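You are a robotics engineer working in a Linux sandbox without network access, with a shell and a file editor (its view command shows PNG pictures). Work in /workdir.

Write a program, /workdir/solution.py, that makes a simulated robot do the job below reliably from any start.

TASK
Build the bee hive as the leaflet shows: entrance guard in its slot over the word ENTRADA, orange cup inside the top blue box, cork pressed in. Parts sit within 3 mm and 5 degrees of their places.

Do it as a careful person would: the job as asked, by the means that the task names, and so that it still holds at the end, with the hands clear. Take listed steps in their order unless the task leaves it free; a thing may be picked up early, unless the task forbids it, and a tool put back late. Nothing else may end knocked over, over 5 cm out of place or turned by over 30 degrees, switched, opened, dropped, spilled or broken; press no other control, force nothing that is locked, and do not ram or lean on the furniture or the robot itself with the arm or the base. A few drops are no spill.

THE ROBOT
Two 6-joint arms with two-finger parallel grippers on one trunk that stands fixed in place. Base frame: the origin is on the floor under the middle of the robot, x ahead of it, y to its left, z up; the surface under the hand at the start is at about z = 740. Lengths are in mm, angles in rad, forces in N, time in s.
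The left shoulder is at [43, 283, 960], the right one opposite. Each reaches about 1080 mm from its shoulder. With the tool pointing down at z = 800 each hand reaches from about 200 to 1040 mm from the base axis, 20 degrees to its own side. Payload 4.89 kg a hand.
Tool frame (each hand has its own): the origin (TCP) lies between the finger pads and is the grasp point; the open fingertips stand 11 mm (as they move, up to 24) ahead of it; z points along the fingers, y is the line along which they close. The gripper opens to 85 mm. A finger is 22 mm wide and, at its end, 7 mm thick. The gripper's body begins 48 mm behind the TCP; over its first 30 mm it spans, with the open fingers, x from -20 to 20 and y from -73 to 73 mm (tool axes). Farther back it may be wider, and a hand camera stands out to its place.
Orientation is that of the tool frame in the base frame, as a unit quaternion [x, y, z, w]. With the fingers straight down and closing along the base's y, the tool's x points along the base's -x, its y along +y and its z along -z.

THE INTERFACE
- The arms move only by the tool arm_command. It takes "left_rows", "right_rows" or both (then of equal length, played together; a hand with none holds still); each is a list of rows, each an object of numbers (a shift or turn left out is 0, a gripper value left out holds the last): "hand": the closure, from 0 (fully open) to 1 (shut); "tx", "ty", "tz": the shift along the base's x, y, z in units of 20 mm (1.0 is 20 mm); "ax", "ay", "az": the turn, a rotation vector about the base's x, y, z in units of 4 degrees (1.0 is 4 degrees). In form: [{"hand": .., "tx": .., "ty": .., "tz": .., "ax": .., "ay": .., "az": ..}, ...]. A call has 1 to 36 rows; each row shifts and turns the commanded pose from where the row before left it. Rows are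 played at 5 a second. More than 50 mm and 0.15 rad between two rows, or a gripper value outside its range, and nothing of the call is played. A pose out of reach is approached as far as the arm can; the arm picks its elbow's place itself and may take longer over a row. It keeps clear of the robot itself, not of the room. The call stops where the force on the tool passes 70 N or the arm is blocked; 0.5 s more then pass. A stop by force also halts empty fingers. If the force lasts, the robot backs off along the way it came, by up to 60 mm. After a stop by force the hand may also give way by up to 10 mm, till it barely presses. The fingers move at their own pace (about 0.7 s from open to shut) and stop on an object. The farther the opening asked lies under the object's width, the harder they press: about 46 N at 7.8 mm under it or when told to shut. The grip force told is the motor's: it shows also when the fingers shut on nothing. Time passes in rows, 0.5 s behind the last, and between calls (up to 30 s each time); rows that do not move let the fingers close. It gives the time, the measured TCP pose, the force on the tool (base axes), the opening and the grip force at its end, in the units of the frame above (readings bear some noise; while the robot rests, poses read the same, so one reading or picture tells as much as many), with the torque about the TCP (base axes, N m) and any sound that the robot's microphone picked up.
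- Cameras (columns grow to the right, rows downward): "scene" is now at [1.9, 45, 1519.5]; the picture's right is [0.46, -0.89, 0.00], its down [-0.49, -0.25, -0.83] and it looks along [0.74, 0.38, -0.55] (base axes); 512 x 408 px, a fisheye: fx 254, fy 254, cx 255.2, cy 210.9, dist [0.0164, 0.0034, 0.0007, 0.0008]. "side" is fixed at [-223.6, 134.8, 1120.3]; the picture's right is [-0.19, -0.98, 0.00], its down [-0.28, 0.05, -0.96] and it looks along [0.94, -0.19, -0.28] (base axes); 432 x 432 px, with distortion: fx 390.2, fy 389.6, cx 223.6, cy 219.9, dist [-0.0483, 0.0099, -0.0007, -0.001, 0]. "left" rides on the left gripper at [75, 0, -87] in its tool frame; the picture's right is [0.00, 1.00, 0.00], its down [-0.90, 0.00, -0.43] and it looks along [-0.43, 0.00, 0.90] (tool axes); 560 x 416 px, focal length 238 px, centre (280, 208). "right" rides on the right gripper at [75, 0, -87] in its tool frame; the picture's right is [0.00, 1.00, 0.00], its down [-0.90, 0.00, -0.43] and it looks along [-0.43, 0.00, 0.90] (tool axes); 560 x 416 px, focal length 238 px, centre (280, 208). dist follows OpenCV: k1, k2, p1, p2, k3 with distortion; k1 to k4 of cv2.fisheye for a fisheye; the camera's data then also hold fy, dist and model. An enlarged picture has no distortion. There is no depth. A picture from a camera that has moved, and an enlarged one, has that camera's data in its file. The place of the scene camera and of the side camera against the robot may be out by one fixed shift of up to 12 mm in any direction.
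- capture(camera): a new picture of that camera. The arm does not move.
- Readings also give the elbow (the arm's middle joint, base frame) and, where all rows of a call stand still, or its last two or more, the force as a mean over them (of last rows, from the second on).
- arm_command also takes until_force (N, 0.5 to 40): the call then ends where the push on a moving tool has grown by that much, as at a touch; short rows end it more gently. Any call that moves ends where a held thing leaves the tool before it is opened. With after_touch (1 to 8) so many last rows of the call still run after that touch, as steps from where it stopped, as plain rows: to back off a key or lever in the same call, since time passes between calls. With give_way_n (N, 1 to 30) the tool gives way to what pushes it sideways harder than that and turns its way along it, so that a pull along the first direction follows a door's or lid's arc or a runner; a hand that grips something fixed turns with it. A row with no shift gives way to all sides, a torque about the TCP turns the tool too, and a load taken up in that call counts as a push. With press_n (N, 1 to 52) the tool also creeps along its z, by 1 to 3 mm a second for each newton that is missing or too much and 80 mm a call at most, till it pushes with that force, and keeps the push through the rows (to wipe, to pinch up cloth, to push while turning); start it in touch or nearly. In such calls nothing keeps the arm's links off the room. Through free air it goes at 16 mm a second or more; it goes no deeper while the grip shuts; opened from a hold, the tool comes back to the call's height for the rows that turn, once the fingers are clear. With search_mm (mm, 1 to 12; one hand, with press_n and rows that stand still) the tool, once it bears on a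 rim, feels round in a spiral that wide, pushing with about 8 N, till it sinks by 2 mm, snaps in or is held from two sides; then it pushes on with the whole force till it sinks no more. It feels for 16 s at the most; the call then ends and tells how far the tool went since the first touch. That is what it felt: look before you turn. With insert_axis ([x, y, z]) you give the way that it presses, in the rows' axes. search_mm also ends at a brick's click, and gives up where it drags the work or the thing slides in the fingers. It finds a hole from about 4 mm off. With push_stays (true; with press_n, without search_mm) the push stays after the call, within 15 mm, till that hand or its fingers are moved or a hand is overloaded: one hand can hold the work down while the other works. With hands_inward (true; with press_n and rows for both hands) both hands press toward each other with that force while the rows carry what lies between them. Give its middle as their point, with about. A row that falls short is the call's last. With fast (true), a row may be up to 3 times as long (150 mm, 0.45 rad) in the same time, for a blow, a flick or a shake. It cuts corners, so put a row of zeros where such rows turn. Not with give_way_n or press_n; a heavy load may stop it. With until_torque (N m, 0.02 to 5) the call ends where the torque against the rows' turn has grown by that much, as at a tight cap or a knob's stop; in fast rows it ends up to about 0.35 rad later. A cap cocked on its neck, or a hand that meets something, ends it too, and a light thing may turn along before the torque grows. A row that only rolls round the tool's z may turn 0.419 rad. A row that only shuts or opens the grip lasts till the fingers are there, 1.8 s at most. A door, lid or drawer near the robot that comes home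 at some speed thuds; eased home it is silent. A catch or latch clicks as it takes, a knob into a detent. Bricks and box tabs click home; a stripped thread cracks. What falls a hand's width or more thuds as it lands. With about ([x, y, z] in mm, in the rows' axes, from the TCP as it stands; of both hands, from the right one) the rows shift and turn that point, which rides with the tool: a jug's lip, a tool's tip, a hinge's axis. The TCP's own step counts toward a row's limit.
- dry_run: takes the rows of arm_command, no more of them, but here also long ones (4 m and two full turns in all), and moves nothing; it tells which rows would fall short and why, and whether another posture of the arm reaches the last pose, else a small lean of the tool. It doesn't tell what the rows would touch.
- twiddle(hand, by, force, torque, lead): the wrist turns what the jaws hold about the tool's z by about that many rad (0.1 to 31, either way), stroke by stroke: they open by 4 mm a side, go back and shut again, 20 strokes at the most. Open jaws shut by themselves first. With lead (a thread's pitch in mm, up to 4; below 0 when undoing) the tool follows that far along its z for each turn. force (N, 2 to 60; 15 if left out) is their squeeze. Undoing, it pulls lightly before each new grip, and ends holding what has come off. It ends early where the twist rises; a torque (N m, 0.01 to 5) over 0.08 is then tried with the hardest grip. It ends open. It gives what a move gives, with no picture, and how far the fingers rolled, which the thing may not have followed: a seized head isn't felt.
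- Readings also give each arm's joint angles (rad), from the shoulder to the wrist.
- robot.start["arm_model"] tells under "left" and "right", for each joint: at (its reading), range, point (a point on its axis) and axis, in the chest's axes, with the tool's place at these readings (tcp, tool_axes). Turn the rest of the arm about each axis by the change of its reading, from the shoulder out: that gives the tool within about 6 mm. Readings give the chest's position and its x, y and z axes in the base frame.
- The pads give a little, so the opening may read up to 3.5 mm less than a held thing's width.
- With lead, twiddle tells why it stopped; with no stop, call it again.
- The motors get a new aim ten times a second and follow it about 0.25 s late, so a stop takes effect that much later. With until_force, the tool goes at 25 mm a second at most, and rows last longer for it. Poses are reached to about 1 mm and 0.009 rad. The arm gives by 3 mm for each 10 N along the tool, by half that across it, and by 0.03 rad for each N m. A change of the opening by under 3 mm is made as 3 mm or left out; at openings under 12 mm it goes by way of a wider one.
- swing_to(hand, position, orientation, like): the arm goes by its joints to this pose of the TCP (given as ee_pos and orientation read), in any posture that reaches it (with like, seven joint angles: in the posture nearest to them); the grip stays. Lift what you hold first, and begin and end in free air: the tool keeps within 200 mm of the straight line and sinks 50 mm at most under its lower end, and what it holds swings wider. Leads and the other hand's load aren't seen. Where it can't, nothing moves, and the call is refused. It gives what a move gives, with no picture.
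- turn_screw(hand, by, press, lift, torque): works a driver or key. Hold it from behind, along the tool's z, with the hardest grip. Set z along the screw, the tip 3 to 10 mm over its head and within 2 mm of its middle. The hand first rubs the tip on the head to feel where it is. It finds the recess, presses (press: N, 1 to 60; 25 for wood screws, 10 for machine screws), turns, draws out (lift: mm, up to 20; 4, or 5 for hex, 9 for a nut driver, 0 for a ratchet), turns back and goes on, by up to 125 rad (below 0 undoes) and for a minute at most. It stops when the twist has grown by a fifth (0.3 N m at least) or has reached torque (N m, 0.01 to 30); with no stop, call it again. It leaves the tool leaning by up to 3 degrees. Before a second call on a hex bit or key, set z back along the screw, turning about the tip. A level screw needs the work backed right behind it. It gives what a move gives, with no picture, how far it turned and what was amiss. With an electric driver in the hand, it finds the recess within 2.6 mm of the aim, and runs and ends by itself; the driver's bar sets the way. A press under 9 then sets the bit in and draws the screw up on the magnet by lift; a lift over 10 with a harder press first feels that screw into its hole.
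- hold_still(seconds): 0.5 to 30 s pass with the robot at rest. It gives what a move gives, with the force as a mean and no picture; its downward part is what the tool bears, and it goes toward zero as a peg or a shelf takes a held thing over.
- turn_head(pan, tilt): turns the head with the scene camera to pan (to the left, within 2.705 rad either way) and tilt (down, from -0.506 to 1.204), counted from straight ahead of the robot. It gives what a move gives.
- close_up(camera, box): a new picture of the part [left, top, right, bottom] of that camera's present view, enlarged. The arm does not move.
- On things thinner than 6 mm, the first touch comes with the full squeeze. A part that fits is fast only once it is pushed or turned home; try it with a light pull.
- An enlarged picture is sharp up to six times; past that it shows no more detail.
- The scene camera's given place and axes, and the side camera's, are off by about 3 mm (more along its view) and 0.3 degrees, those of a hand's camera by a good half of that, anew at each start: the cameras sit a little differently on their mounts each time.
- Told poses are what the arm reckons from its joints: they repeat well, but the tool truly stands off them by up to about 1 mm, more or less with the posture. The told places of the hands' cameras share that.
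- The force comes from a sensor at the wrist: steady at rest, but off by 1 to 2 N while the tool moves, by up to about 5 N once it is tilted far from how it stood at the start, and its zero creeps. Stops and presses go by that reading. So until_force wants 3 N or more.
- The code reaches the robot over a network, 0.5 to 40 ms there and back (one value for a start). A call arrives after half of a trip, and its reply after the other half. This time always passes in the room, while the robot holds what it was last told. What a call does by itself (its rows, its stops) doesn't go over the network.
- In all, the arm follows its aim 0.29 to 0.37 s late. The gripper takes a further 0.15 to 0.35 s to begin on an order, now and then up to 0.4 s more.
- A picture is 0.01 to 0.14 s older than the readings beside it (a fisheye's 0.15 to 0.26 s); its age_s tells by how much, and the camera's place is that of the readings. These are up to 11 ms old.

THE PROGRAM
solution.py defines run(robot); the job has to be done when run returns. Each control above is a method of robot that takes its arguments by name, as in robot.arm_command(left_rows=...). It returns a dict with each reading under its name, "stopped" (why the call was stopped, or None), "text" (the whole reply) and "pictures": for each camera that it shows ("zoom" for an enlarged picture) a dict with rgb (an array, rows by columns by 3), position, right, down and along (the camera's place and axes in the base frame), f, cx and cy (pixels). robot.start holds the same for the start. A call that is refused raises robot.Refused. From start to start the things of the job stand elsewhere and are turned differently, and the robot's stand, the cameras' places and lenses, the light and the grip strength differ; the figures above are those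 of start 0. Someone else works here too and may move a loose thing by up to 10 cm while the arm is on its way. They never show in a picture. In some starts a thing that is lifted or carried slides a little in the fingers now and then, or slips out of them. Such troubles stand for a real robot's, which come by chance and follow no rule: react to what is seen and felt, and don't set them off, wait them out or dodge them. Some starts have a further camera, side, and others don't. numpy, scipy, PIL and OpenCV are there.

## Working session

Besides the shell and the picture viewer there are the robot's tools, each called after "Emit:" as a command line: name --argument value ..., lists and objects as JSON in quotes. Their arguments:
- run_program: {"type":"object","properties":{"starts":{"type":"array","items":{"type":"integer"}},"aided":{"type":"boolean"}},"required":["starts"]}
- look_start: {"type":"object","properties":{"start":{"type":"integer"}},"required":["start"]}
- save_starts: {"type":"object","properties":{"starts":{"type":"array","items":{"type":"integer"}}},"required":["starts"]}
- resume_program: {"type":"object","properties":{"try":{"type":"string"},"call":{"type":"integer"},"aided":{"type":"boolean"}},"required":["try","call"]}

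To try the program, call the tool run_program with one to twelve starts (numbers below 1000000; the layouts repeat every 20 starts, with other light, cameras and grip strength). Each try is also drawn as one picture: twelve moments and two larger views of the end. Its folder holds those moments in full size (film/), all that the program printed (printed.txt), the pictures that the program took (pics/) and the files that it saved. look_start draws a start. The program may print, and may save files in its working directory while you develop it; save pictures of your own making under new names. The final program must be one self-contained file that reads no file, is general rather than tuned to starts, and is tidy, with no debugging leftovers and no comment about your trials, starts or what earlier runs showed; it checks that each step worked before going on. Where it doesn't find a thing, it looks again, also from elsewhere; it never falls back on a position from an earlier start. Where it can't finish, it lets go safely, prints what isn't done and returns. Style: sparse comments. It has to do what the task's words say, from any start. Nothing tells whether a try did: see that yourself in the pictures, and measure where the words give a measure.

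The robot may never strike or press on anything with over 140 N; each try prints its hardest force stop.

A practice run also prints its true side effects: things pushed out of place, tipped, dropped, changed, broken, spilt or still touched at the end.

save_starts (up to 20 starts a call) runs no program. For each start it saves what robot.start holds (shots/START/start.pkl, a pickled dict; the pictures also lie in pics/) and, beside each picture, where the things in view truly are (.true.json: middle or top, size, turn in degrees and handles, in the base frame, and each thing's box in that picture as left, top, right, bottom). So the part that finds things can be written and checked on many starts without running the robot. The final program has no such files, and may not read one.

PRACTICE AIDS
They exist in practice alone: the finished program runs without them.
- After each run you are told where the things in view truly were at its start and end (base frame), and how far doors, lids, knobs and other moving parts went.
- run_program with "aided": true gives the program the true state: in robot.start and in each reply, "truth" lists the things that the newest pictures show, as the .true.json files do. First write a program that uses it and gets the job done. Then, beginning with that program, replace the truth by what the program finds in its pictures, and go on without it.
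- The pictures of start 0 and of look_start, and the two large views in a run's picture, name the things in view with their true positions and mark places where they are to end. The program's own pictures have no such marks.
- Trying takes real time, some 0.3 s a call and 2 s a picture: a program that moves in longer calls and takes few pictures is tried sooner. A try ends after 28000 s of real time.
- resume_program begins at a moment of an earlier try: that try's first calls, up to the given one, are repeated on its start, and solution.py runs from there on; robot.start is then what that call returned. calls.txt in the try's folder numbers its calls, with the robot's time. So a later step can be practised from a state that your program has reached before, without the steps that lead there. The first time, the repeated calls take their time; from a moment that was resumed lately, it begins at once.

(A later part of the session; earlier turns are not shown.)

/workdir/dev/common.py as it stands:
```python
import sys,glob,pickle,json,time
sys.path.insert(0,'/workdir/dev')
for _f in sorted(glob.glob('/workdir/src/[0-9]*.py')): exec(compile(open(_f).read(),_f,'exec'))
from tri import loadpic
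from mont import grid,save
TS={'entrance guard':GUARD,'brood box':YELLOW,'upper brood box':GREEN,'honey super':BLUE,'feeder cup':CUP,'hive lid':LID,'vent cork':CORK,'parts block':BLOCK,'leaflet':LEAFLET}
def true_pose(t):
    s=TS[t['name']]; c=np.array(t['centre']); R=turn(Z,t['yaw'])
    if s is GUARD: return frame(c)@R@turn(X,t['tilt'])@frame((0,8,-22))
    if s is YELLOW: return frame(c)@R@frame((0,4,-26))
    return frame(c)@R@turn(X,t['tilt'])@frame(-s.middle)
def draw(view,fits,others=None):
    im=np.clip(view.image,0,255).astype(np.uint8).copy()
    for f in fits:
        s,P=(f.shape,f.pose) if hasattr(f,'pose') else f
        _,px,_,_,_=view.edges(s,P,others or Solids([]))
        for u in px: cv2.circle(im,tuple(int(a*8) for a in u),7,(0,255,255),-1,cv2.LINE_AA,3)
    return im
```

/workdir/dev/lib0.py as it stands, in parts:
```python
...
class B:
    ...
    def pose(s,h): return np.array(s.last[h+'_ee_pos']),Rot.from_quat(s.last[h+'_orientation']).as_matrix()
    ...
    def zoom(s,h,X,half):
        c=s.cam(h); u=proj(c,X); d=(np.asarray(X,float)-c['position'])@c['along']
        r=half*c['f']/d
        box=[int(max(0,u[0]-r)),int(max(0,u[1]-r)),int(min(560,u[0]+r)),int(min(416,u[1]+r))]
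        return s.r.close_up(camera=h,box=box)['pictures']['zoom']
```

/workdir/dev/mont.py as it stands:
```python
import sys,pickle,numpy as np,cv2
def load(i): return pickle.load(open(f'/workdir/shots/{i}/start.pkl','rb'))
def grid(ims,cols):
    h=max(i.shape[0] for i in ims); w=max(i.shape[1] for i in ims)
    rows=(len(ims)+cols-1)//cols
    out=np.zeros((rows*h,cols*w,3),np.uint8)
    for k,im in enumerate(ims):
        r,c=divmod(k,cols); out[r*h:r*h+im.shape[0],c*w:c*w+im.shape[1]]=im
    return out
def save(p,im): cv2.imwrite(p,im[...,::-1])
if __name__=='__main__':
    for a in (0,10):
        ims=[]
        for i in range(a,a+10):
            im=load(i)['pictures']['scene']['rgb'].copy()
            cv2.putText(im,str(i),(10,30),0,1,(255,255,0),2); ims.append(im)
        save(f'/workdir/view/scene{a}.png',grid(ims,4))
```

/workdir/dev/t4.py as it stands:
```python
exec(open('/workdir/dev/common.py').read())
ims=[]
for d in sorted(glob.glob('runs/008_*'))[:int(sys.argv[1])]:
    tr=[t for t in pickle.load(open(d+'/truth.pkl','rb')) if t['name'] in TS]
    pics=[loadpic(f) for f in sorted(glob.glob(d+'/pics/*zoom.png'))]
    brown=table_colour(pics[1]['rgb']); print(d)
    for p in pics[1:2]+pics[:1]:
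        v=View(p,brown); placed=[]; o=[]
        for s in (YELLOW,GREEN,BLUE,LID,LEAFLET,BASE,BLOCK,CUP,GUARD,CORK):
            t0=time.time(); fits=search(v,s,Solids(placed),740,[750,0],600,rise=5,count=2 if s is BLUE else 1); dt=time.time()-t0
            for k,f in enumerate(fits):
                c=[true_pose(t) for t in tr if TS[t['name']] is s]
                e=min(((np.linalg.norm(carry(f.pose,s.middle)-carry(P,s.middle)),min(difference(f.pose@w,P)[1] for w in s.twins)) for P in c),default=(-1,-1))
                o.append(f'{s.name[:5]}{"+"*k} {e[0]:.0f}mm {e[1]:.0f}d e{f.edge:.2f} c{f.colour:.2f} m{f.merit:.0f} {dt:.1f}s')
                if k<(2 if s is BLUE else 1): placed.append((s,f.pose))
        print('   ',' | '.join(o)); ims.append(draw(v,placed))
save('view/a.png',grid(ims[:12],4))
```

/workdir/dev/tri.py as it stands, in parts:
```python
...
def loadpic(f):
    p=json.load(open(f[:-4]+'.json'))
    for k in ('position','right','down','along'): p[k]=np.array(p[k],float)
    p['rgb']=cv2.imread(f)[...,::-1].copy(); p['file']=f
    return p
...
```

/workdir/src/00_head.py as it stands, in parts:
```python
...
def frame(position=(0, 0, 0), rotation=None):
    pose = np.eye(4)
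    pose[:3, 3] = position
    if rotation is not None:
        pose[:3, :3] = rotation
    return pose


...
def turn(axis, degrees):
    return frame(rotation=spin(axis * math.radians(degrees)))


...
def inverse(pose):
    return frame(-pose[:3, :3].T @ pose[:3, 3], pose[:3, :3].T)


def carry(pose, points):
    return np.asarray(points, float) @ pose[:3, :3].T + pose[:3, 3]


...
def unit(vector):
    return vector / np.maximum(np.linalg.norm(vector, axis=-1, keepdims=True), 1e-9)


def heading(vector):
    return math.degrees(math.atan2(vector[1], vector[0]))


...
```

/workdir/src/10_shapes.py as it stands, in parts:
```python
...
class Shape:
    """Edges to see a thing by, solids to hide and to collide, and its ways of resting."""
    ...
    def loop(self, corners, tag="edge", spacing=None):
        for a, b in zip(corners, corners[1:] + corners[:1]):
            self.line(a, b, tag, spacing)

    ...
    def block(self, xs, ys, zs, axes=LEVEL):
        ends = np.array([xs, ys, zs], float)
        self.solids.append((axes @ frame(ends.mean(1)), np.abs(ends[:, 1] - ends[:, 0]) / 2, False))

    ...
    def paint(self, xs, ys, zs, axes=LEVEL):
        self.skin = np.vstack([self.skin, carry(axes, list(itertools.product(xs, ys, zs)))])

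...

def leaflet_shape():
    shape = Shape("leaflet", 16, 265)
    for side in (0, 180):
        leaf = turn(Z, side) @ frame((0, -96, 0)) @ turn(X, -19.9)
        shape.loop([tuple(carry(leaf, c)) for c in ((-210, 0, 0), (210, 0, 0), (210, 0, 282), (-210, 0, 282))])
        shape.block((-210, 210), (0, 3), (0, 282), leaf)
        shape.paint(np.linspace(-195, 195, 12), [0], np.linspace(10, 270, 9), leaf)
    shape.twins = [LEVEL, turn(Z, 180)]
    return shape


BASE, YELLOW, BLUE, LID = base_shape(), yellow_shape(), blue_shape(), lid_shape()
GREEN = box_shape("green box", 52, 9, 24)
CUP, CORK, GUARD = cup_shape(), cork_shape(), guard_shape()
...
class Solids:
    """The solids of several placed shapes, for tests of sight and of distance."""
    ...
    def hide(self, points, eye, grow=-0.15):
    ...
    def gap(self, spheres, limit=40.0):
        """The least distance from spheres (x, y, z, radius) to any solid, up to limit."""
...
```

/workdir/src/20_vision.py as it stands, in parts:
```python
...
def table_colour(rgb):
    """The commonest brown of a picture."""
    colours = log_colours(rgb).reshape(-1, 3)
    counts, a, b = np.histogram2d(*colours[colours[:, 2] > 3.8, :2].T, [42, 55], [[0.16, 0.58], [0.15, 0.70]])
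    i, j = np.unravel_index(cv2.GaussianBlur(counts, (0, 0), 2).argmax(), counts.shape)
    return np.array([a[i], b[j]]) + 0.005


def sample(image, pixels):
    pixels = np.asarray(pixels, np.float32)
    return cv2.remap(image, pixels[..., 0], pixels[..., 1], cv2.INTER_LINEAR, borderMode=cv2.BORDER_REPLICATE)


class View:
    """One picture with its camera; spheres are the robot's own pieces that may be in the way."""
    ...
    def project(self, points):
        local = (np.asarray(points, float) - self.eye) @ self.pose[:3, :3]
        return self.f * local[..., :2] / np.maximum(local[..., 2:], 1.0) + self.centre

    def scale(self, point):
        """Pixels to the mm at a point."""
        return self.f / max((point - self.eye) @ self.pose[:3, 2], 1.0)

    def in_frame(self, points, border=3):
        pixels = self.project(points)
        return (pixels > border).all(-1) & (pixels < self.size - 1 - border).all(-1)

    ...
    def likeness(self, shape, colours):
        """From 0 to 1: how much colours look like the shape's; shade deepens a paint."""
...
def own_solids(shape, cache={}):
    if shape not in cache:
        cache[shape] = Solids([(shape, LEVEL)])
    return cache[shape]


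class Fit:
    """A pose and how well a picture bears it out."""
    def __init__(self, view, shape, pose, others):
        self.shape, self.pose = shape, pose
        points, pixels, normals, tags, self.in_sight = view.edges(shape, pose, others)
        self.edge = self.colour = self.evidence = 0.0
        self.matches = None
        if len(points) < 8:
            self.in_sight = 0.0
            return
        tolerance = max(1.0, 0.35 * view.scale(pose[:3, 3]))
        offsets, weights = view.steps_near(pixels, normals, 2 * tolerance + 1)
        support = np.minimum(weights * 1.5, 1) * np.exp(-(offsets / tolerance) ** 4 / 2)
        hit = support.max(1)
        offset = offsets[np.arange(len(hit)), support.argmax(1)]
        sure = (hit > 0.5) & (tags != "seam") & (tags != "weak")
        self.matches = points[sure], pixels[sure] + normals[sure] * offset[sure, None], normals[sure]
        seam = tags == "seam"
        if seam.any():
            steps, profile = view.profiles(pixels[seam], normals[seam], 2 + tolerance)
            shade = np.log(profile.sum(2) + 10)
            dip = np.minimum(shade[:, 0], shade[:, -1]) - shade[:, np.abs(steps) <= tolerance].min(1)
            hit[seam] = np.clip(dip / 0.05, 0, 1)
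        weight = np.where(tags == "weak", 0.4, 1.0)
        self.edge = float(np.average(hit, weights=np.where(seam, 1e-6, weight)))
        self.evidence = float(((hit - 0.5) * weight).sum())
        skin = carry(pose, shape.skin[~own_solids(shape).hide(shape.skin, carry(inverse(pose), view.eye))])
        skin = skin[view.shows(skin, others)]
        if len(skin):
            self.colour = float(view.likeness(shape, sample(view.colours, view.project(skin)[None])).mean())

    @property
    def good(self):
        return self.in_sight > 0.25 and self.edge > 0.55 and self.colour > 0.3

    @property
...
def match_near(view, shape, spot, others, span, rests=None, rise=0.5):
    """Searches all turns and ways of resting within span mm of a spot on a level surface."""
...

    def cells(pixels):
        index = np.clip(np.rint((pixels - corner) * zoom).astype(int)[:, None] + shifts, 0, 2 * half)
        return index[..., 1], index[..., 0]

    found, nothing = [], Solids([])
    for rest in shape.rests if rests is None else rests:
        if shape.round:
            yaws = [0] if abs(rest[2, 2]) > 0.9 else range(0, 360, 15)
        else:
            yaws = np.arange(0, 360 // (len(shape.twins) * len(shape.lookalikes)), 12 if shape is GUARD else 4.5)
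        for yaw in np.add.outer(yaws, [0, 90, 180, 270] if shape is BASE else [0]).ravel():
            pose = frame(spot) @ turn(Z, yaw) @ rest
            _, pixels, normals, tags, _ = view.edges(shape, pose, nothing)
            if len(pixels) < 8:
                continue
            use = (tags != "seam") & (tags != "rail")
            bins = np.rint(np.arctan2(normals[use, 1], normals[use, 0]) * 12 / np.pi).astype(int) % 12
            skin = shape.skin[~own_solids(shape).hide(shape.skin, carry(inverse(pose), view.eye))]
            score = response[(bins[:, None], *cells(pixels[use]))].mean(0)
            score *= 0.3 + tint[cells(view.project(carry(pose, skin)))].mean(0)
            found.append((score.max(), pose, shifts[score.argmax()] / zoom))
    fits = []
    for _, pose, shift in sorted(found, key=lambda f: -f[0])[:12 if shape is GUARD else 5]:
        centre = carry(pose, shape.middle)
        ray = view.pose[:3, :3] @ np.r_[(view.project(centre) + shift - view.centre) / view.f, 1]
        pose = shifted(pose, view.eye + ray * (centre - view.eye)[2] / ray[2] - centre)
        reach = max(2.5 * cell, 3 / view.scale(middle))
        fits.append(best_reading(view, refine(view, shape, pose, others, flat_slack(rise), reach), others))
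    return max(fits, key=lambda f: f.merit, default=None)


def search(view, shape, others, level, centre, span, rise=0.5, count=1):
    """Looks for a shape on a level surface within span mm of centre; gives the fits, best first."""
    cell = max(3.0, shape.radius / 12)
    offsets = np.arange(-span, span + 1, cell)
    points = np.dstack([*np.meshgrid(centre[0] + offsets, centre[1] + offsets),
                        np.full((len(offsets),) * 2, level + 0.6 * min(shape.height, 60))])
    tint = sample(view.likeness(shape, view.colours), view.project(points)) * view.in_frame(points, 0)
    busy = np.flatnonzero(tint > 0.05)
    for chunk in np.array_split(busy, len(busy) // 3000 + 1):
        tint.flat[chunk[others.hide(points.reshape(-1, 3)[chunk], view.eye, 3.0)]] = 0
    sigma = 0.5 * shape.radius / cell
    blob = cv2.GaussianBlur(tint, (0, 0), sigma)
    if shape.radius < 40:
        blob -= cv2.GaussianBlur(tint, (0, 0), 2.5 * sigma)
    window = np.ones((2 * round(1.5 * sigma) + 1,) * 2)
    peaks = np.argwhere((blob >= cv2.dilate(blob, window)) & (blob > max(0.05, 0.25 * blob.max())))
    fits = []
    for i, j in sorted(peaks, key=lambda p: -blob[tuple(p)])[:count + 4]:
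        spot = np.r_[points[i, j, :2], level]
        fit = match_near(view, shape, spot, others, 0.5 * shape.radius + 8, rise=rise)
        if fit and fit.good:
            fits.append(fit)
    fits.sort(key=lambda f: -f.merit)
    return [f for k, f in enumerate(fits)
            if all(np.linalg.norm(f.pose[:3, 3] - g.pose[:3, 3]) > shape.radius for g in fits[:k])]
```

```bash
cd /workdir && python3 - <<'E'
import re
s=open('src/10_shapes.py').read()
a=s.index('def leaflet_shape'); b=s.index('BASE, YELLOW, BLUE')
s=s[:a]+'''def leaflet_shape():
    shape = Shape("leaflet", 16, 265)
    board = frame((0, -96, 0)) @ turn(X, -27.5)
    shape.loop([tuple(carry(board, c)) for c in ((-210, 0, 0), (210, 0, 0), (210, 0, 297), (-210, 0, 297))])
    shape.block((-210, 210), (0, 3), (0, 297), board)
    shape.block((-210, 210), (-93, 96), (0, 1.5))
    shape.paint(np.linspace(-195, 195, 12), [0], np.linspace(10, 285, 9), board)
    return shape


'''+s[b:]
open('src/10_shapes.py','w').write(s)
s=open('src/20_vision.py').read()
s=s.replace('''            self.colour = float(view.likeness(shape, sample(view.colours, view.project(skin)[None])).mean())
''','''            self.colour = float(view.likeness(shape, sample(view.colours, view.project(skin)[None])).mean())
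        if shape in (GUARD, CORK):
            middle, a = carry(pose, shape.middle), np.arange(24) * np.pi / 12
            halo = middle + 1.25 * shape.radius * np.c_[np.cos(a), np.sin(a)] @ view.pose[:3, :2].T
            self.colour *= 1 - float(view.likeness(shape, sample(view.colours, view.project(halo)[None])).mean())
''')
s=s.replace('''        if fit and fit.good:
            fits.append(fit)''','''        if fit and fit.good and others.gap(np.c_[carry(fit.pose, shape.points), np.zeros(len(shape.points))]) > -1.4:
            fits.append(fit)''')
open('src/20_vision.py','w').write(s)
E
python3 dev/t4.py 10 | python3 -c "
import sys
for l in sys.stdin:
    if '|' in l: print('   ',' | '.join(x for x in l.strip().split(' | ') if x[:4] in('leaf','guar','cork')))
    else: print(l.strip())"
python3 -c "
import pickle;s=pickle.load(open('/workdir/shots/0/start.pkl','rb'));print(s['arm_model']['left']['range'])"
```

```text
runs/008_start20
    leafl -1mm -1d e0.76 c0.73 m14 0.1s | guard 9mm 0d e0.92 c0.91 m36 2.7s | guard+ 484mm 147d e0.77 c0.63 m25 2.7s | guard++ 1043mm 142d e0.65 c0.83 m17 2.7s | guard+++ 1146mm 74d e0.70 c0.49 m15 2.7s | cork 10mm 2d e0.85 c0.74 m24 0.7s
    guard 299mm 108d e0.91 c0.61 m42 2.8s | guard+ 7mm 1d e0.90 c0.91 m36 2.8s | guard++ 489mm 147d e0.81 c0.61 m35 2.8s | guard+++ 577mm 129d e0.60 c0.57 m11 2.8s | cork 713mm 90d e0.72 c0.43 m12 0.4s | cork+ 692mm 90d e0.65 c0.55 m12 0.4s | cork++ 707mm 90d e0.67 c0.39 m11 0.4s | cork+++ 657mm 180d e0.58 c0.34 m5 0.4s | cork++++ 743mm 90d e0.58 c0.47 m5 0.4s
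runs/008_start21
    leafl -1mm -1d e0.70 c0.71 m8 0.1s | guard 435mm 166d e0.74 c0.63 m34 2.6s | guard+ 492mm 168d e0.82 c0.45 m31 2.6s | guard++ 639mm 79d e0.72 c0.40 m11 2.6s | guard+++ 154mm 128d e0.59 c0.51 m8 2.6s | cork 15mm 3d e0.93 c0.66 m31 0.5s
    guard 411mm 167d e0.71 c0.52 m18 2.5s | guard+ 542mm 171d e0.72 c0.37 m18 2.5s | guard++ 570mm 90d e0.66 c0.32 m10 2.5s | guard+++ 156mm 102d e0.59 c0.45 m7 2.5s | guard++++ 454mm 104d e0.58 c0.45 m6 2.5s | cork 17mm 3d e0.95 c0.68 m32 0.5s
runs/008_start22
    leafl -1mm -1d e0.66 c0.72 m6 0.1s | guard 142mm 131d e0.89 c0.46 m32 2.9s | guard+ 64mm 117d e0.78 c0.51 m30 2.9s | guard++ 278mm 66d e0.73 c0.58 m20 2.9s | guard+++ 456mm 129d e0.57 c0.55 m8 2.9s | cork 8mm 5d e0.88 c0.67 m26 0.6s | cork+ 390mm 90d e0.66 c0.32 m10 0.6s
    leafl -1mm -1d e0.79 c0.72 m12 0.2s | guard 64mm 132d e0.78 c0.52 m30 2.8s | guard+ 278mm 108d e0.71 c0.30 m10 2.8s | guard++ 471mm 176d e0.59 c0.66 m9 2.8s | guard+++ 180mm 84d e0.66 c0.32 m8 2.8s | cork 9mm 5d e0.92 c0.71 m29 0.5s
runs/008_start23
    leafl -1mm -1d e0.65 c0.72 m5 0.1s | guard 428mm 109d e0.84 c0.63 m35 1.9s | guard+ 526mm 103d e0.76 c0.47 m26 1.9s | guard++ 747mm 168d e0.62 c0.35 m9 1.9s | guard+++ 644mm 66d e0.64 c0.61 m9 1.9s | guard++++ 474mm 80d e0.63 c0.51 m9 1.9s | cork 7mm 7d e0.86 c0.76 m24 0.6s
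    leafl -1mm -1d e0.66 c0.88 m4 0.2s | guard 431mm 109d e0.85 c0.62 m35 2.1s | guard+ 506mm 100d e0.71 c0.41 m21 2.1s | guard++ 153mm 138d e0.66 c0.55 m17 2.1s | cork 8mm 7d e0.89 c0.74 m27 0.5s
runs/008_start24
    leafl -1mm -1d e0.60 c0.89 m3 0.1s | guard 13mm 0d e0.94 c0.83 m39 2.3s | guard+ 381mm 99d e0.72 c0.64 m25 2.3s | guard++ 585mm 77d e0.66 c0.60 m13 2.3s | guard+++ 362mm 162d e0.60 c0.33 m8 2.3s | cork 10mm 6d e0.89 c0.81 m26 0.5s | cork+ 416mm 90d e0.71 c0.34 m12 0.5s
    guard 15mm 0d e0.94 c0.82 m40 2.7s | guard+ 393mm 123d e0.60 c0.46 m7 2.7s | guard++ 482mm 108d e0.58 c0.38 m5 2.7s | guard+++ 604mm 149d e0.57 c0.31 m3 2.7s
runs/008_start25
    leafl -1mm -1d e0.73 c0.71 m9 0.1s | guard 669mm 158d e0.78 c0.66 m32 2.4s | guard+ 440mm 142d e0.75 c0.55 m26 2.4s | guard++ 421mm 143d e0.79 c0.40 m25 2.4s | guard+++ 421mm 148d e0.61 c0.54 m9 2.4s | guard++++ 360mm 71d e0.57 c0.52 m6 2.4s | cork 10mm 4d e0.95 c0.62 m31 0.5s
    guard 422mm 143d e0.79 c0.35 m23 2.4s | guard+ 418mm 147d e0.63 c0.56 m12 2.4s | guard++ 417mm 125d e0.68 c0.36 m9 2.4s | guard+++ 347mm 151d e0.57 c0.66 m8 2.4s | cork 8mm 4d e0.94 c0.63 m29 0.4s
runs/008_start26
    leafl -1mm -1d e0.72 c0.66 m9 0.1s | guard 589mm 175d e0.88 c0.66 m38 2.0s | guard+ 397mm 177d e0.77 c0.66 m31 2.0s | guard++ 753mm 153d e0.64 c0.58 m15 2.0s | guard+++ 408mm 63d e0.59 c0.46 m8 2.0s | guard++++ 733mm 163d e0.56 c0.34 m4 2.0s | cork 21mm 0d e0.95 c0.73 m33 0.5s | cork+ 294mm 90d e0.72 c0.33 m13 0.5s
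    guard 747mm 174d e0.68 c0.57 m20 1.8s | guard+ 546mm 171d e0.75 c0.35 m19 1.8s | guard++ 735mm 114d e0.72 c0.33 m15 1.8s | guard+++ 419mm 61d e0.60 c0.38 m9 1.8s | guard++++ 476mm 126d e0.76 c0.38 m8 1.8s | cork 24mm 0d e0.93 c0.71 m31 0.4s
runs/008_start27
    guard 324mm 122d e0.75 c0.61 m36 2.4s | guard+ 8mm 2d e0.73 c0.95 m22 2.4s | guard++ 536mm 164d e0.76 c0.61 m14 2.4s | guard+++ 689mm 178d e0.63 c0.58 m13 2.4s | guard++++ 170mm 144d e0.59 c0.69 m10 2.4s | cork 9mm 3d e0.93 c0.62 m30 0.5s | cork+ 407mm 90d e0.71 c0.34 m13 0.5s | cork++ 471mm 90d e0.68 c0.51 m9 0.5s | cork+++ 192mm 90d e0.69 c0.38 m8 0.5s
    guard 343mm 121d e0.80 c0.57 m34 2.5s | guard+ 5mm 2d e0.73 c0.94 m22 2.5s | guard++ 368mm 101d e0.63 c0.34 m10 2.5s | guard+++ 177mm 161d e0.61 c0.68 m10 2.5s | cork 5mm 3d e0.93 c0.62 m30 0.5s | cork+ 226mm 90d e0.62 c0.36 m6 0.5s
runs/008_start28
    leafl -1mm -1d e0.68 c0.71 m7 0.1s | guard 290mm 146d e0.95 c0.64 m46 2.1s | guard+ 230mm 133d e0.80 c0.61 m33 2.1s | guard++ 442mm 156d e0.79 c0.64 m33 2.1s | guard+++ 327mm 90d e0.81 c0.39 m22 2.1s | guard++++ 616mm 92d e0.64 c0.54 m12 2.1s | cork 15mm 6d e0.92 c0.63 m28 0.5s | cork+ 764mm 90d e0.66 c0.50 m12 0.5s
    guard 130mm 128d e0.75 c0.35 m20 2.2s | guard+ 361mm 119d e0.69 c0.62 m20 2.2s | guard++ 297mm 87d e0.71 c0.40 m18 2.2s | guard+++ 95mm 104d e0.63 c0.42 m12 2.2s | guard++++ 160mm 142d e0.69 c0.37 m9 2.2s | cork 14mm 6d e0.90 c0.64 m27 0.5s | cork+ 762mm 90d e0.64 c0.49 m10 0.5s | cork++ 746mm 90d e0.65 c0.31 m6 0.5s
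runs/008_start29
    leafl -1mm -1d e0.74 c0.69 m13 0.1s | guard 14mm 0d e0.86 c0.91 m36 2.3s | guard+ 375mm 106d e0.80 c0.57 m28 2.3s | guard++ 543mm 97d e0.78 c0.52 m25 2.3s | guard+++ 619mm 105d e0.79 c0.52 m25 2.3s | guard++++ 629mm 95d e0.66 c0.62 m19 2.3s | cork 14mm 3d e0.94 c0.69 m29 0.6s
    guard 13mm 0d e0.80 c0.91 m29 2.0s | guard+ 647mm 100d e0.71 c0.62 m22 2.0s | guard++ 446mm 65d e0.78 c0.37 m20 2.0s | guard+++ 612mm 138d e0.73 c0.35 m16 2.0s | guard++++ 419mm 74d e0.65 c0.41 m6 2.0s | cork 13mm 3d e0.93 c0.69 m28 0.4s | cork+ 623mm 3d e0.57 c0.42 m1 0.4s
[[-2.96706, 2.96706], [-1.65806, 1.95477], [0.0, 0.0], [0.03491, 2.86234], [-1.15192, 4.76475], [-2.96706, 2.96706], [-3.05433, 3.05433]]/workdir/src/20_vision.py:255: RuntimeWarning: Mean of empty slice.
  score *= 0.3 + tint[cells(view.project(carry(pose, skin)))].mean(0)
numpy/_core/_methods.py:136: RuntimeWarning: invalid value encountered in divide
  ret = um.true_divide(
```

```bash
cd /workdir && cat > dev/t5.py <<'E'
exec(open('/workdir/dev/common.py').read())
ims=[];crops=[]
for d in sorted(glob.glob('runs/008_*')):
    tr=[t for t in pickle.load(open(d+'/truth.pkl','rb')) if t['name']=='entrance guard'][0]
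    pics=[loadpic(f) for f in sorted(glob.glob(d+'/pics/*zoom.png'))]
    brown=table_colour(pics[1]['rgb'])
    v=View(pics[0],brown); P=true_pose(tr); u=v.project(carry(P,GUARD.middle)).astype(int)
    L=v.likeness(GUARD,v.colours)
    a=np.pad(pics[0]['rgb'],((40,40),(40,40),(0,0)))[u[1]:u[1]+80,u[0]:u[0]+80]
    b=np.pad(L,40)[u[1]:u[1]+80,u[0]:u[0]+80]
    crops.append(cv2.resize(np.vstack([a,np.repeat((b*255).astype(np.uint8)[...,None],3,2)]),None,fx=2.4,fy=2.4,interpolation=cv2.INTER_CUBIC))
    if len(ims)<4:
        v=View(pics[1],brown); ims.append(draw(v,search(v,LEAFLET,Solids([]),740,[750,0],600,rise=5)[:1]))
save('view/a.png',grid([grid(crops,10),grid(ims,4)],1))
E
python3 dev/t5.py
```

```text
/workdir/src/20_vision.py:255: RuntimeWarning: Mean of empty slice.
  score *= 0.3 + tint[cells(view.project(carry(pose, skin)))].mean(0)
numpy/_core/_methods.py:136: RuntimeWarning: invalid value encountered in divide
  ret = um.true_divide(
```

View /workdir/view/a.png

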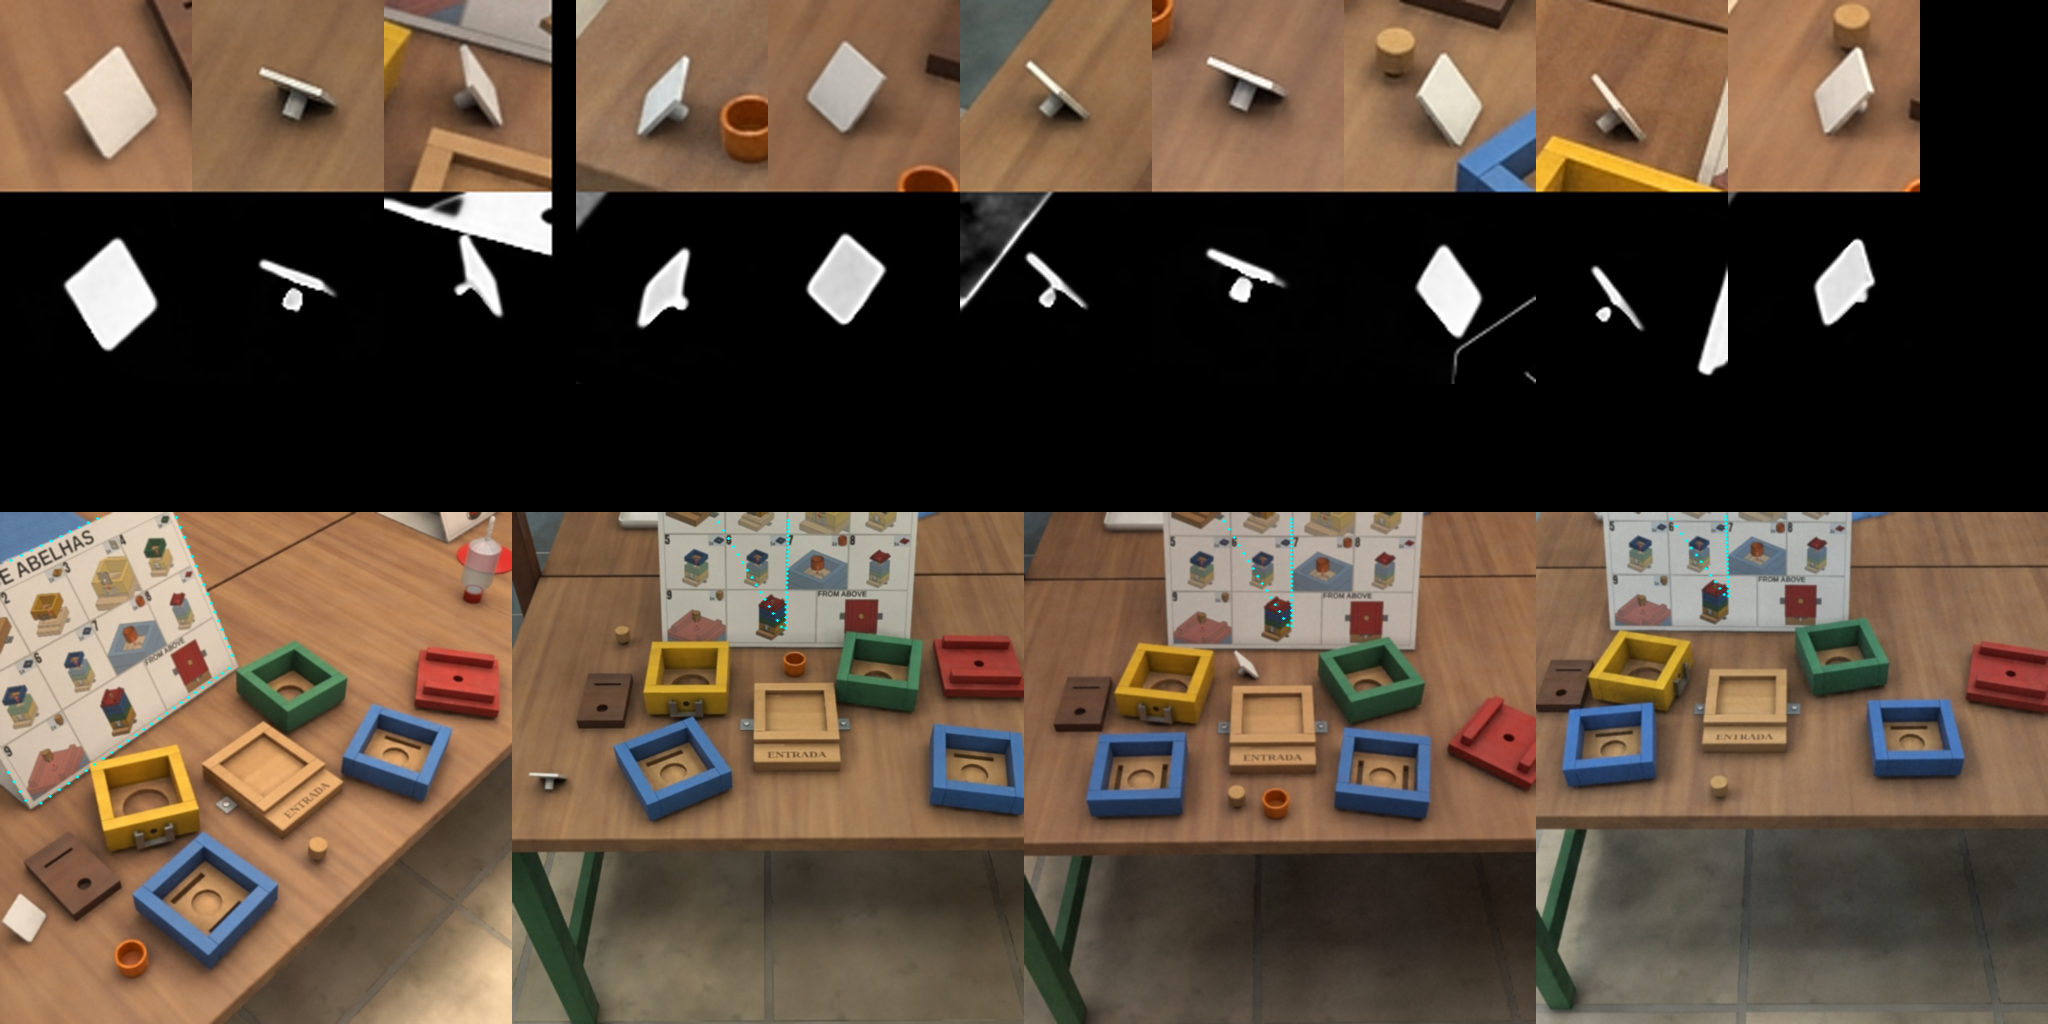

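```bash
cd /workdir && python3 - <<'E'
s=open('src/20_vision.py').read()
s=s.replace('''            yaws = [0] if abs(rest[2, 2]) > 0.9 else range(0, 360, 15)
        else:''','''            yaws = [0] if abs(rest[2, 2]) > 0.9 else range(0, 360, 15)
        elif shape is LEAFLET:
            yaws = heading(spot) - 90 + np.arange(-66, 67, 3)
        else:''')
s=s.replace('''            if len(pixels) < 8:
                continue
            use = (tags != "seam") & (tags != "rail")
            bins = np.rint(np.arctan2(normals[use, 1], normals[use, 0]) * 12 / np.pi).astype(int) % 12
            skin = shape.skin[~own_solids(shape).hide(shape.skin, carry(inverse(pose), view.eye))]
''','''            skin = shape.skin[~own_solids(shape).hide(shape.skin, carry(inverse(pose), view.eye))]
            if len(pixels) < 8 or not len(skin):
                continue
            use = (tags != "seam") & (tags != "rail")
            bins = np.rint(np.arctan2(normals[use, 1], normals[use, 0]) * 12 / np.pi).astype(int) % 12
''')
s=s.replace("view.eye, 3.0)]] = 0","view.eye, 5.0)]] = 0")
s=s.replace("blob -= cv2.GaussianBlur(tint, (0, 0), 2.5 * sigma)","blob -= 2.3 * cv2.GaussianBlur(tint, (0, 0), 2.5 * sigma)")
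s=s.replace("(blob > max(0.05, 0.25 * blob.max()))","(blob > (0.012 if shape.radius < 40 else max(0.05, 0.25 * blob.max())))")
s=s.replace("fits.sort(key=lambda f: -f.merit)","fits.sort(key=lambda f: -f.merit * f.colour)")
s=s.replace("spot, others, 0.5 * shape.radius + 8, rise=rise)","spot, others, (0.8 if shape is LEAFLET else 0.5) * shape.radius + 8, rise=rise)")
open('src/20_vision.py','w').write(s)
E
cat > /tmp/f.py <<'E'
import sys
for l in sys.stdin:
    if '|' in l: print('   ',' | '.join(x for x in l.strip().split(' | ') if x[:4] in('leaf','guar','cork','cup ','cup+') and '++' not in x))
    else: print(l.strip())
E
python3 dev/t4.py 10 | python3 /tmp/f.py
```

```text
runs/008_start20
    leafl -1mm -1d e0.79 c0.75 m16 0.2s | cup 10mm 4d e0.97 c0.87 m38 0.5s | guard 9mm 0d e0.92 c0.91 m36 3.0s | guard+ 479mm 108d e0.77 c0.74 m24 3.0s | cork 10mm 2d e0.85 c0.74 m24 0.6s | cork+ 276mm 90d e0.86 c0.46 m19 0.6s
    leafl -1mm -1d e0.77 c0.75 m21 0.2s | cup 9mm 4d e0.96 c0.87 m38 0.4s | guard 7mm 1d e0.90 c0.91 m36 2.8s | guard+ 489mm 108d e0.79 c0.71 m32 2.8s
runs/008_start21
    leafl -1mm -1d e0.66 c0.64 m6 0.2s | cup 17mm 6d e0.98 c0.77 m39 0.2s | guard 9mm 2d e0.88 c0.77 m42 2.9s | guard+ 432mm 158d e0.76 c0.62 m23 2.9s | cork 15mm 3d e0.93 c0.66 m31 0.6s
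    guard 11mm 91d e0.90 c0.85 m46 2.5s | guard+ 429mm 123d e0.80 c0.46 m17 2.5s
runs/008_start22
    leafl -1mm -1d e0.99 c0.64 m22 0.2s | cup 9mm 5d e0.98 c0.80 m39 0.2s | guard 107mm 131d e0.78 c0.51 m24 2.5s | cork 8mm 5d e0.88 c0.67 m26 0.6s
    cup 10mm 5d e0.98 c0.82 m39 0.2s | guard 12mm 0d e0.80 c0.76 m32 2.3s | guard+ 471mm 176d e0.59 c0.66 m9 2.3s | cork 9mm 5d e0.92 c0.71 m29 0.5s
runs/008_start23
    leafl -1mm -1d e0.80 c0.68 m13 0.1s | guard 385mm 119d e0.78 c0.78 m23 2.5s | guard+ 531mm 100d e0.76 c0.44 m23 2.5s | cork 7mm 7d e0.86 c0.76 m24 0.6s
    leafl -1mm -1d e0.83 c0.70 m10 0.3s | cup 9mm 3d e0.97 c0.78 m38 0.1s | guard 8mm 1d e0.84 c0.93 m36 2.2s | guard+ 389mm 119d e0.74 c0.80 m20 2.2s | cork 8mm 7d e0.89 c0.74 m27 0.4s
runs/008_start24
    leafl -1mm -1d e0.99 c0.66 m18 0.2s | cup 13mm 6d e0.98 c0.79 m39 0.3s | guard 13mm 0d e0.94 c0.83 m39 2.7s | guard+ 277mm 93d e0.73 c0.59 m15 2.7s | cork 10mm 6d e0.89 c0.81 m26 0.5s | cork+ 395mm 90d e0.83 c0.30 m4 0.5s
    cup 15mm 6d e0.97 c0.82 m38 0.2s | guard 15mm 0d e0.94 c0.82 m40 1.2s | guard+ 215mm 163d e0.64 c0.45 m11 1.2s
runs/008_start25
    leafl -1mm -1d e0.99 c0.67 m24 0.2s | cup 6mm 6d e0.96 c0.74 m37 0.1s | guard 669mm 158d e0.78 c0.66 m33 2.6s | guard+ 421mm 148d e0.61 c0.54 m9 2.6s
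    cup 6mm 6d e0.99 c0.77 m39 0.1s | guard 7mm 0d e0.95 c0.74 m52 1.9s | guard+ 375mm 170d e0.63 c0.81 m16 1.9s | cork 8mm 4d e0.94 c0.63 m29 0.4s
runs/008_start26
    leafl -1mm -1d e0.60 c0.60 m5 0.2s | cup 16mm 1d e0.98 c0.80 m39 0.4s | guard 13mm 1d e0.98 c0.85 m55 2.6s | guard+ 397mm 177d e0.77 c0.66 m31 2.6s | cork 21mm 0d e0.95 c0.73 m33 0.4s | cork+ 385mm 90d e0.61 c0.33 m2 0.4s
    cup 17mm 1d e0.99 c0.79 m39 0.3s | guard 15mm 0d e1.00 c0.88 m56 2.4s | guard+ 277mm 88d e0.88 c0.80 m24 2.4s | cork 24mm 0d e0.93 c0.71 m31 0.4s
runs/008_start27
    leafl -1mm -1d e0.71 c0.72 m9 0.2s | cup 11mm 4d e0.99 c0.79 m14 0.4s | guard 8mm 2d e0.73 c0.95 m22 2.3s | guard+ 555mm 115d e0.93 c0.45 m18 2.3s | cork 9mm 3d e0.93 c0.62 m30 0.5s | cork+ 471mm 90d e0.68 c0.51 m9 0.5s
    cup 6mm 4d e0.96 c0.69 m38 0.2s | guard 5mm 2d e0.73 c0.94 m22 2.3s | guard+ 689mm 134d e0.69 c0.58 m21 2.3s | cork 5mm 3d e0.93 c0.62 m30 0.4s | cork+ 423mm 90d e0.81 c0.31 m7 0.4s
runs/008_start28
    leafl -1mm -1d e0.92 c0.62 m15 0.2s | guard 15mm 2d e0.94 c0.74 m48 3.0s | guard+ 555mm 84d e0.68 c0.43 m8 3.0s | cork 15mm 6d e0.92 c0.63 m28 0.6s | cork+ 449mm 90d e0.73 c0.35 m15 0.6s
    cup 15mm 7d e0.98 c0.78 m39 0.3s | guard 17mm 1d e0.95 c0.68 m50 2.5s | guard+ 197mm 145d e0.85 c0.75 m38 2.5s | cork 14mm 6d e0.90 c0.64 m27 0.5s | cork+ 499mm 90d e0.90 c0.37 m7 0.5s
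runs/008_start29
    leafl -1mm -1d e0.74 c0.69 m13 0.2s | cup 14mm 2d e0.98 c0.78 m39 0.3s | guard 14mm 0d e0.86 c0.91 m36 2.7s | guard+ 298mm 106d e0.85 c0.65 m25 2.7s | cork 14mm 3d e0.94 c0.69 m29 0.6s
    cup 14mm 2d e0.97 c0.82 m38 0.3s | guard 13mm 0d e0.80 c0.91 m29 2.6s | guard+ 349mm 99d e0.74 c0.77 m25 2.6s | cork 13mm 3d e0.93 c0.69 m28 0.4s
```

```bash
cd /workdir && python3 - <<'E'
s=open('src/20_vision.py').read()
s=s.replace("level + 0.6 * min(shape.height, 60))","level + min(0.6 * shape.height, 100))")
s=s.replace('''        fit = match_near(view, shape, spot, others, (0.8 if shape is LEAFLET else 0.5) * shape.radius + 8, rise=rise)
''','''        fit = match_near(view, shape, spot, others, 0.5 * shape.radius + 8, rise=rise)
        if fit and shape is LEAFLET:
            fit = match_near(view, shape, np.r_[fit.pose[:2, 3], level], others, 70, rise=rise)
''')
open('src/20_vision.py','w').write(s)
E
cat > dev/t6.py <<'E'
exec(open('/workdir/dev/common.py').read())
ims=[]
for d in sorted(glob.glob('runs/008_*')):
    pics=[loadpic(f) for f in sorted(glob.glob(d+'/pics/*zoom.png'))]
    brown=table_colour(pics[1]['rgb']); o=[]
    for p in pics:
        v=View(p,brown)
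        o+=[f'{f.pose[:3,3].round()} {heading(f.pose[:3,0]):.0f} e{f.edge:.2f} c{f.colour:.2f} m{f.merit:.0f}' for f in search(v,LEAFLET,Solids([]),740,[750,0],600,rise=5)[:1]] or ['-']
    print(' | '.join(o))
E
python3 dev/t6.py
```

```text
[844. 244. 749.] -41 e0.76 c0.75 m20 | [832. 242. 751.] -42 e0.81 c0.73 m17 | [ 348. -534.  740.] -135 e0.66 c0.47 m6
[1106.  -41.  740.] -91 e0.99 c0.56 m11 | [1113.  -39.  728.] -86 e0.69 c0.65 m10 | [1081.  -34.  741.] -81 e0.61 c0.69 m3
[1091.  -28.  739.] -91 e0.94 c0.60 m11 | [1076.  -27.  748.] -90 e0.89 c0.71 m20 | [1082.  -20.  739.] -87 e0.80 c0.68 m8
[1141.  108.  740.] -91 e1.00 c0.73 m14 | [1133.  105.  742.] -91 e0.90 c0.68 m20 | [1126. -775.  739.] -83 e0.59 c0.71 m3
- | [1137. -115.  735.] -92 e0.89 c0.65 m19 | [1140. -115.  736.] -92 e0.91 c0.67 m12
- | [1108.  -89.  736.] -93 e0.77 c0.70 m13 | -
- | [1055.  -92.  736.] -90 e0.90 c0.65 m22 | [1048.  -81.  740.] -89 e0.96 c0.68 m14
[1074.  -16.  740.] -93 e0.93 c0.62 m11 | [1076.  -11.  734.] -93 e0.91 c0.66 m22 | [1072.   -3.  740.] -92 e0.86 c0.71 m9
- | [1013.  -72.  744.] -90 e0.91 c0.65 m22 | -
- | [1023.  -79.  747.] -85 e0.98 c0.70 m26 | -
```

```bash
cd /workdir && python3 - <<'E'
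s=open('src/20_vision.py').read()
s=s.replace('''        if fit and shape is LEAFLET:
            fit = match_near(view, shape, np.r_[fit.pose[:2, 3], level], others, 70, rise=rise)
''','')
s=s.replace('''        elif shape is LEAFLET:
            yaws = heading(spot) - 90 + np.arange(-66, 67, 3)
''','')
s=s.replace("level + min(0.6 * shape.height, 100))","level + 0.6 * shape.height)")
s+='''

def find_leaflet(views, near):
    """The stand of the leaflet near a point of the table: white inside its rim and not outside."""
    rim, along = LEAFLET.points[::2], LEAFLET.tangents[::2]
    inward = rim.mean(0) - rim
    inward = unit(inward - along * (inward * along).sum(1, keepdims=True))
    best = (0.0, near, heading(near) - 90)
    for step, count, turns in ((24, 20, 12), (8, 5, 4), (2.5, 4, 4)):
        _, centre, middle_yaw = best
        offsets = np.arange(-count, count + 1) * step
        spots = centre + np.array(list(itertools.product(offsets, offsets, [0])))
        whites = [cv2.GaussianBlur(v.likeness(LEAFLET, v.colours), (0, 0), 0.4 * step * v.scale(near)) for v in views]
        best = (0.0, centre, middle_yaw)
        for yaw in middle_yaw + np.arange(-turns, turns + 1) * step / 4:
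            inside, outside = (carry(turn(Z, yaw), rim + k * (0.7 * step + 2) * inward) + spots[:, None] for k in (1, -1))
            score = sum(((sample(white, v.project(inside)) - sample(white, v.project(outside))) * v.in_frame(outside)).mean(1)
                        for v, white in zip(views, whites))
            best = max(best, (score.max(), spots[score.argmax()], yaw), key=lambda b: b[0])
    return frame(best[1]) @ turn(Z, best[2]) if best[0] > 0.25 else None
'''
open('src/20_vision.py','w').write(s)
E
cat > dev/t6.py <<'E'
exec(open('/workdir/dev/common.py').read())
ims=[]
for d in sorted(glob.glob('runs/008_*')):
    pics=[loadpic(f) for f in sorted(glob.glob(d+'/pics/*zoom.png'))]
    brown=table_colour(pics[1]['rgb']); vs=[View(p,brown) for p in pics]
    t0=time.time(); P=find_leaflet(vs,np.array([750,0,740.])); print(P[:3,3].round(),round(heading(P[:3,0]),1),round(time.time()-t0,1),round(Fit(vs[1],LEAFLET,P,Solids([])).edge,2))
    ims.append(draw(vs[1],[(LEAFLET,P)])[:300:1])
save('view/a.png',grid(ims,4))
E
python3 dev/t6.py
```

```text
[848. 243. 740.] -42.1 0.8 0.33
[1088.  -34.  740.] -92.6 0.8 0.59
[1086.  -29.  740.] -92.0 0.7 0.51
[1136.  106.  740.] -90.6 0.9 0.77
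[1132. -112.  740.] -93.5 0.8 0.5
[1096.  -88.  740.] -90.6 0.7 0.73
[1048.  -86.  740.] -90.1 0.9 0.6
[1068.  -10.  740.] -94.5 0.8 0.58
[1019.  -72.  740.] -89.2 0.9 0.57
[1030.  -80.  740.] -86.0 0.9 0.62
```

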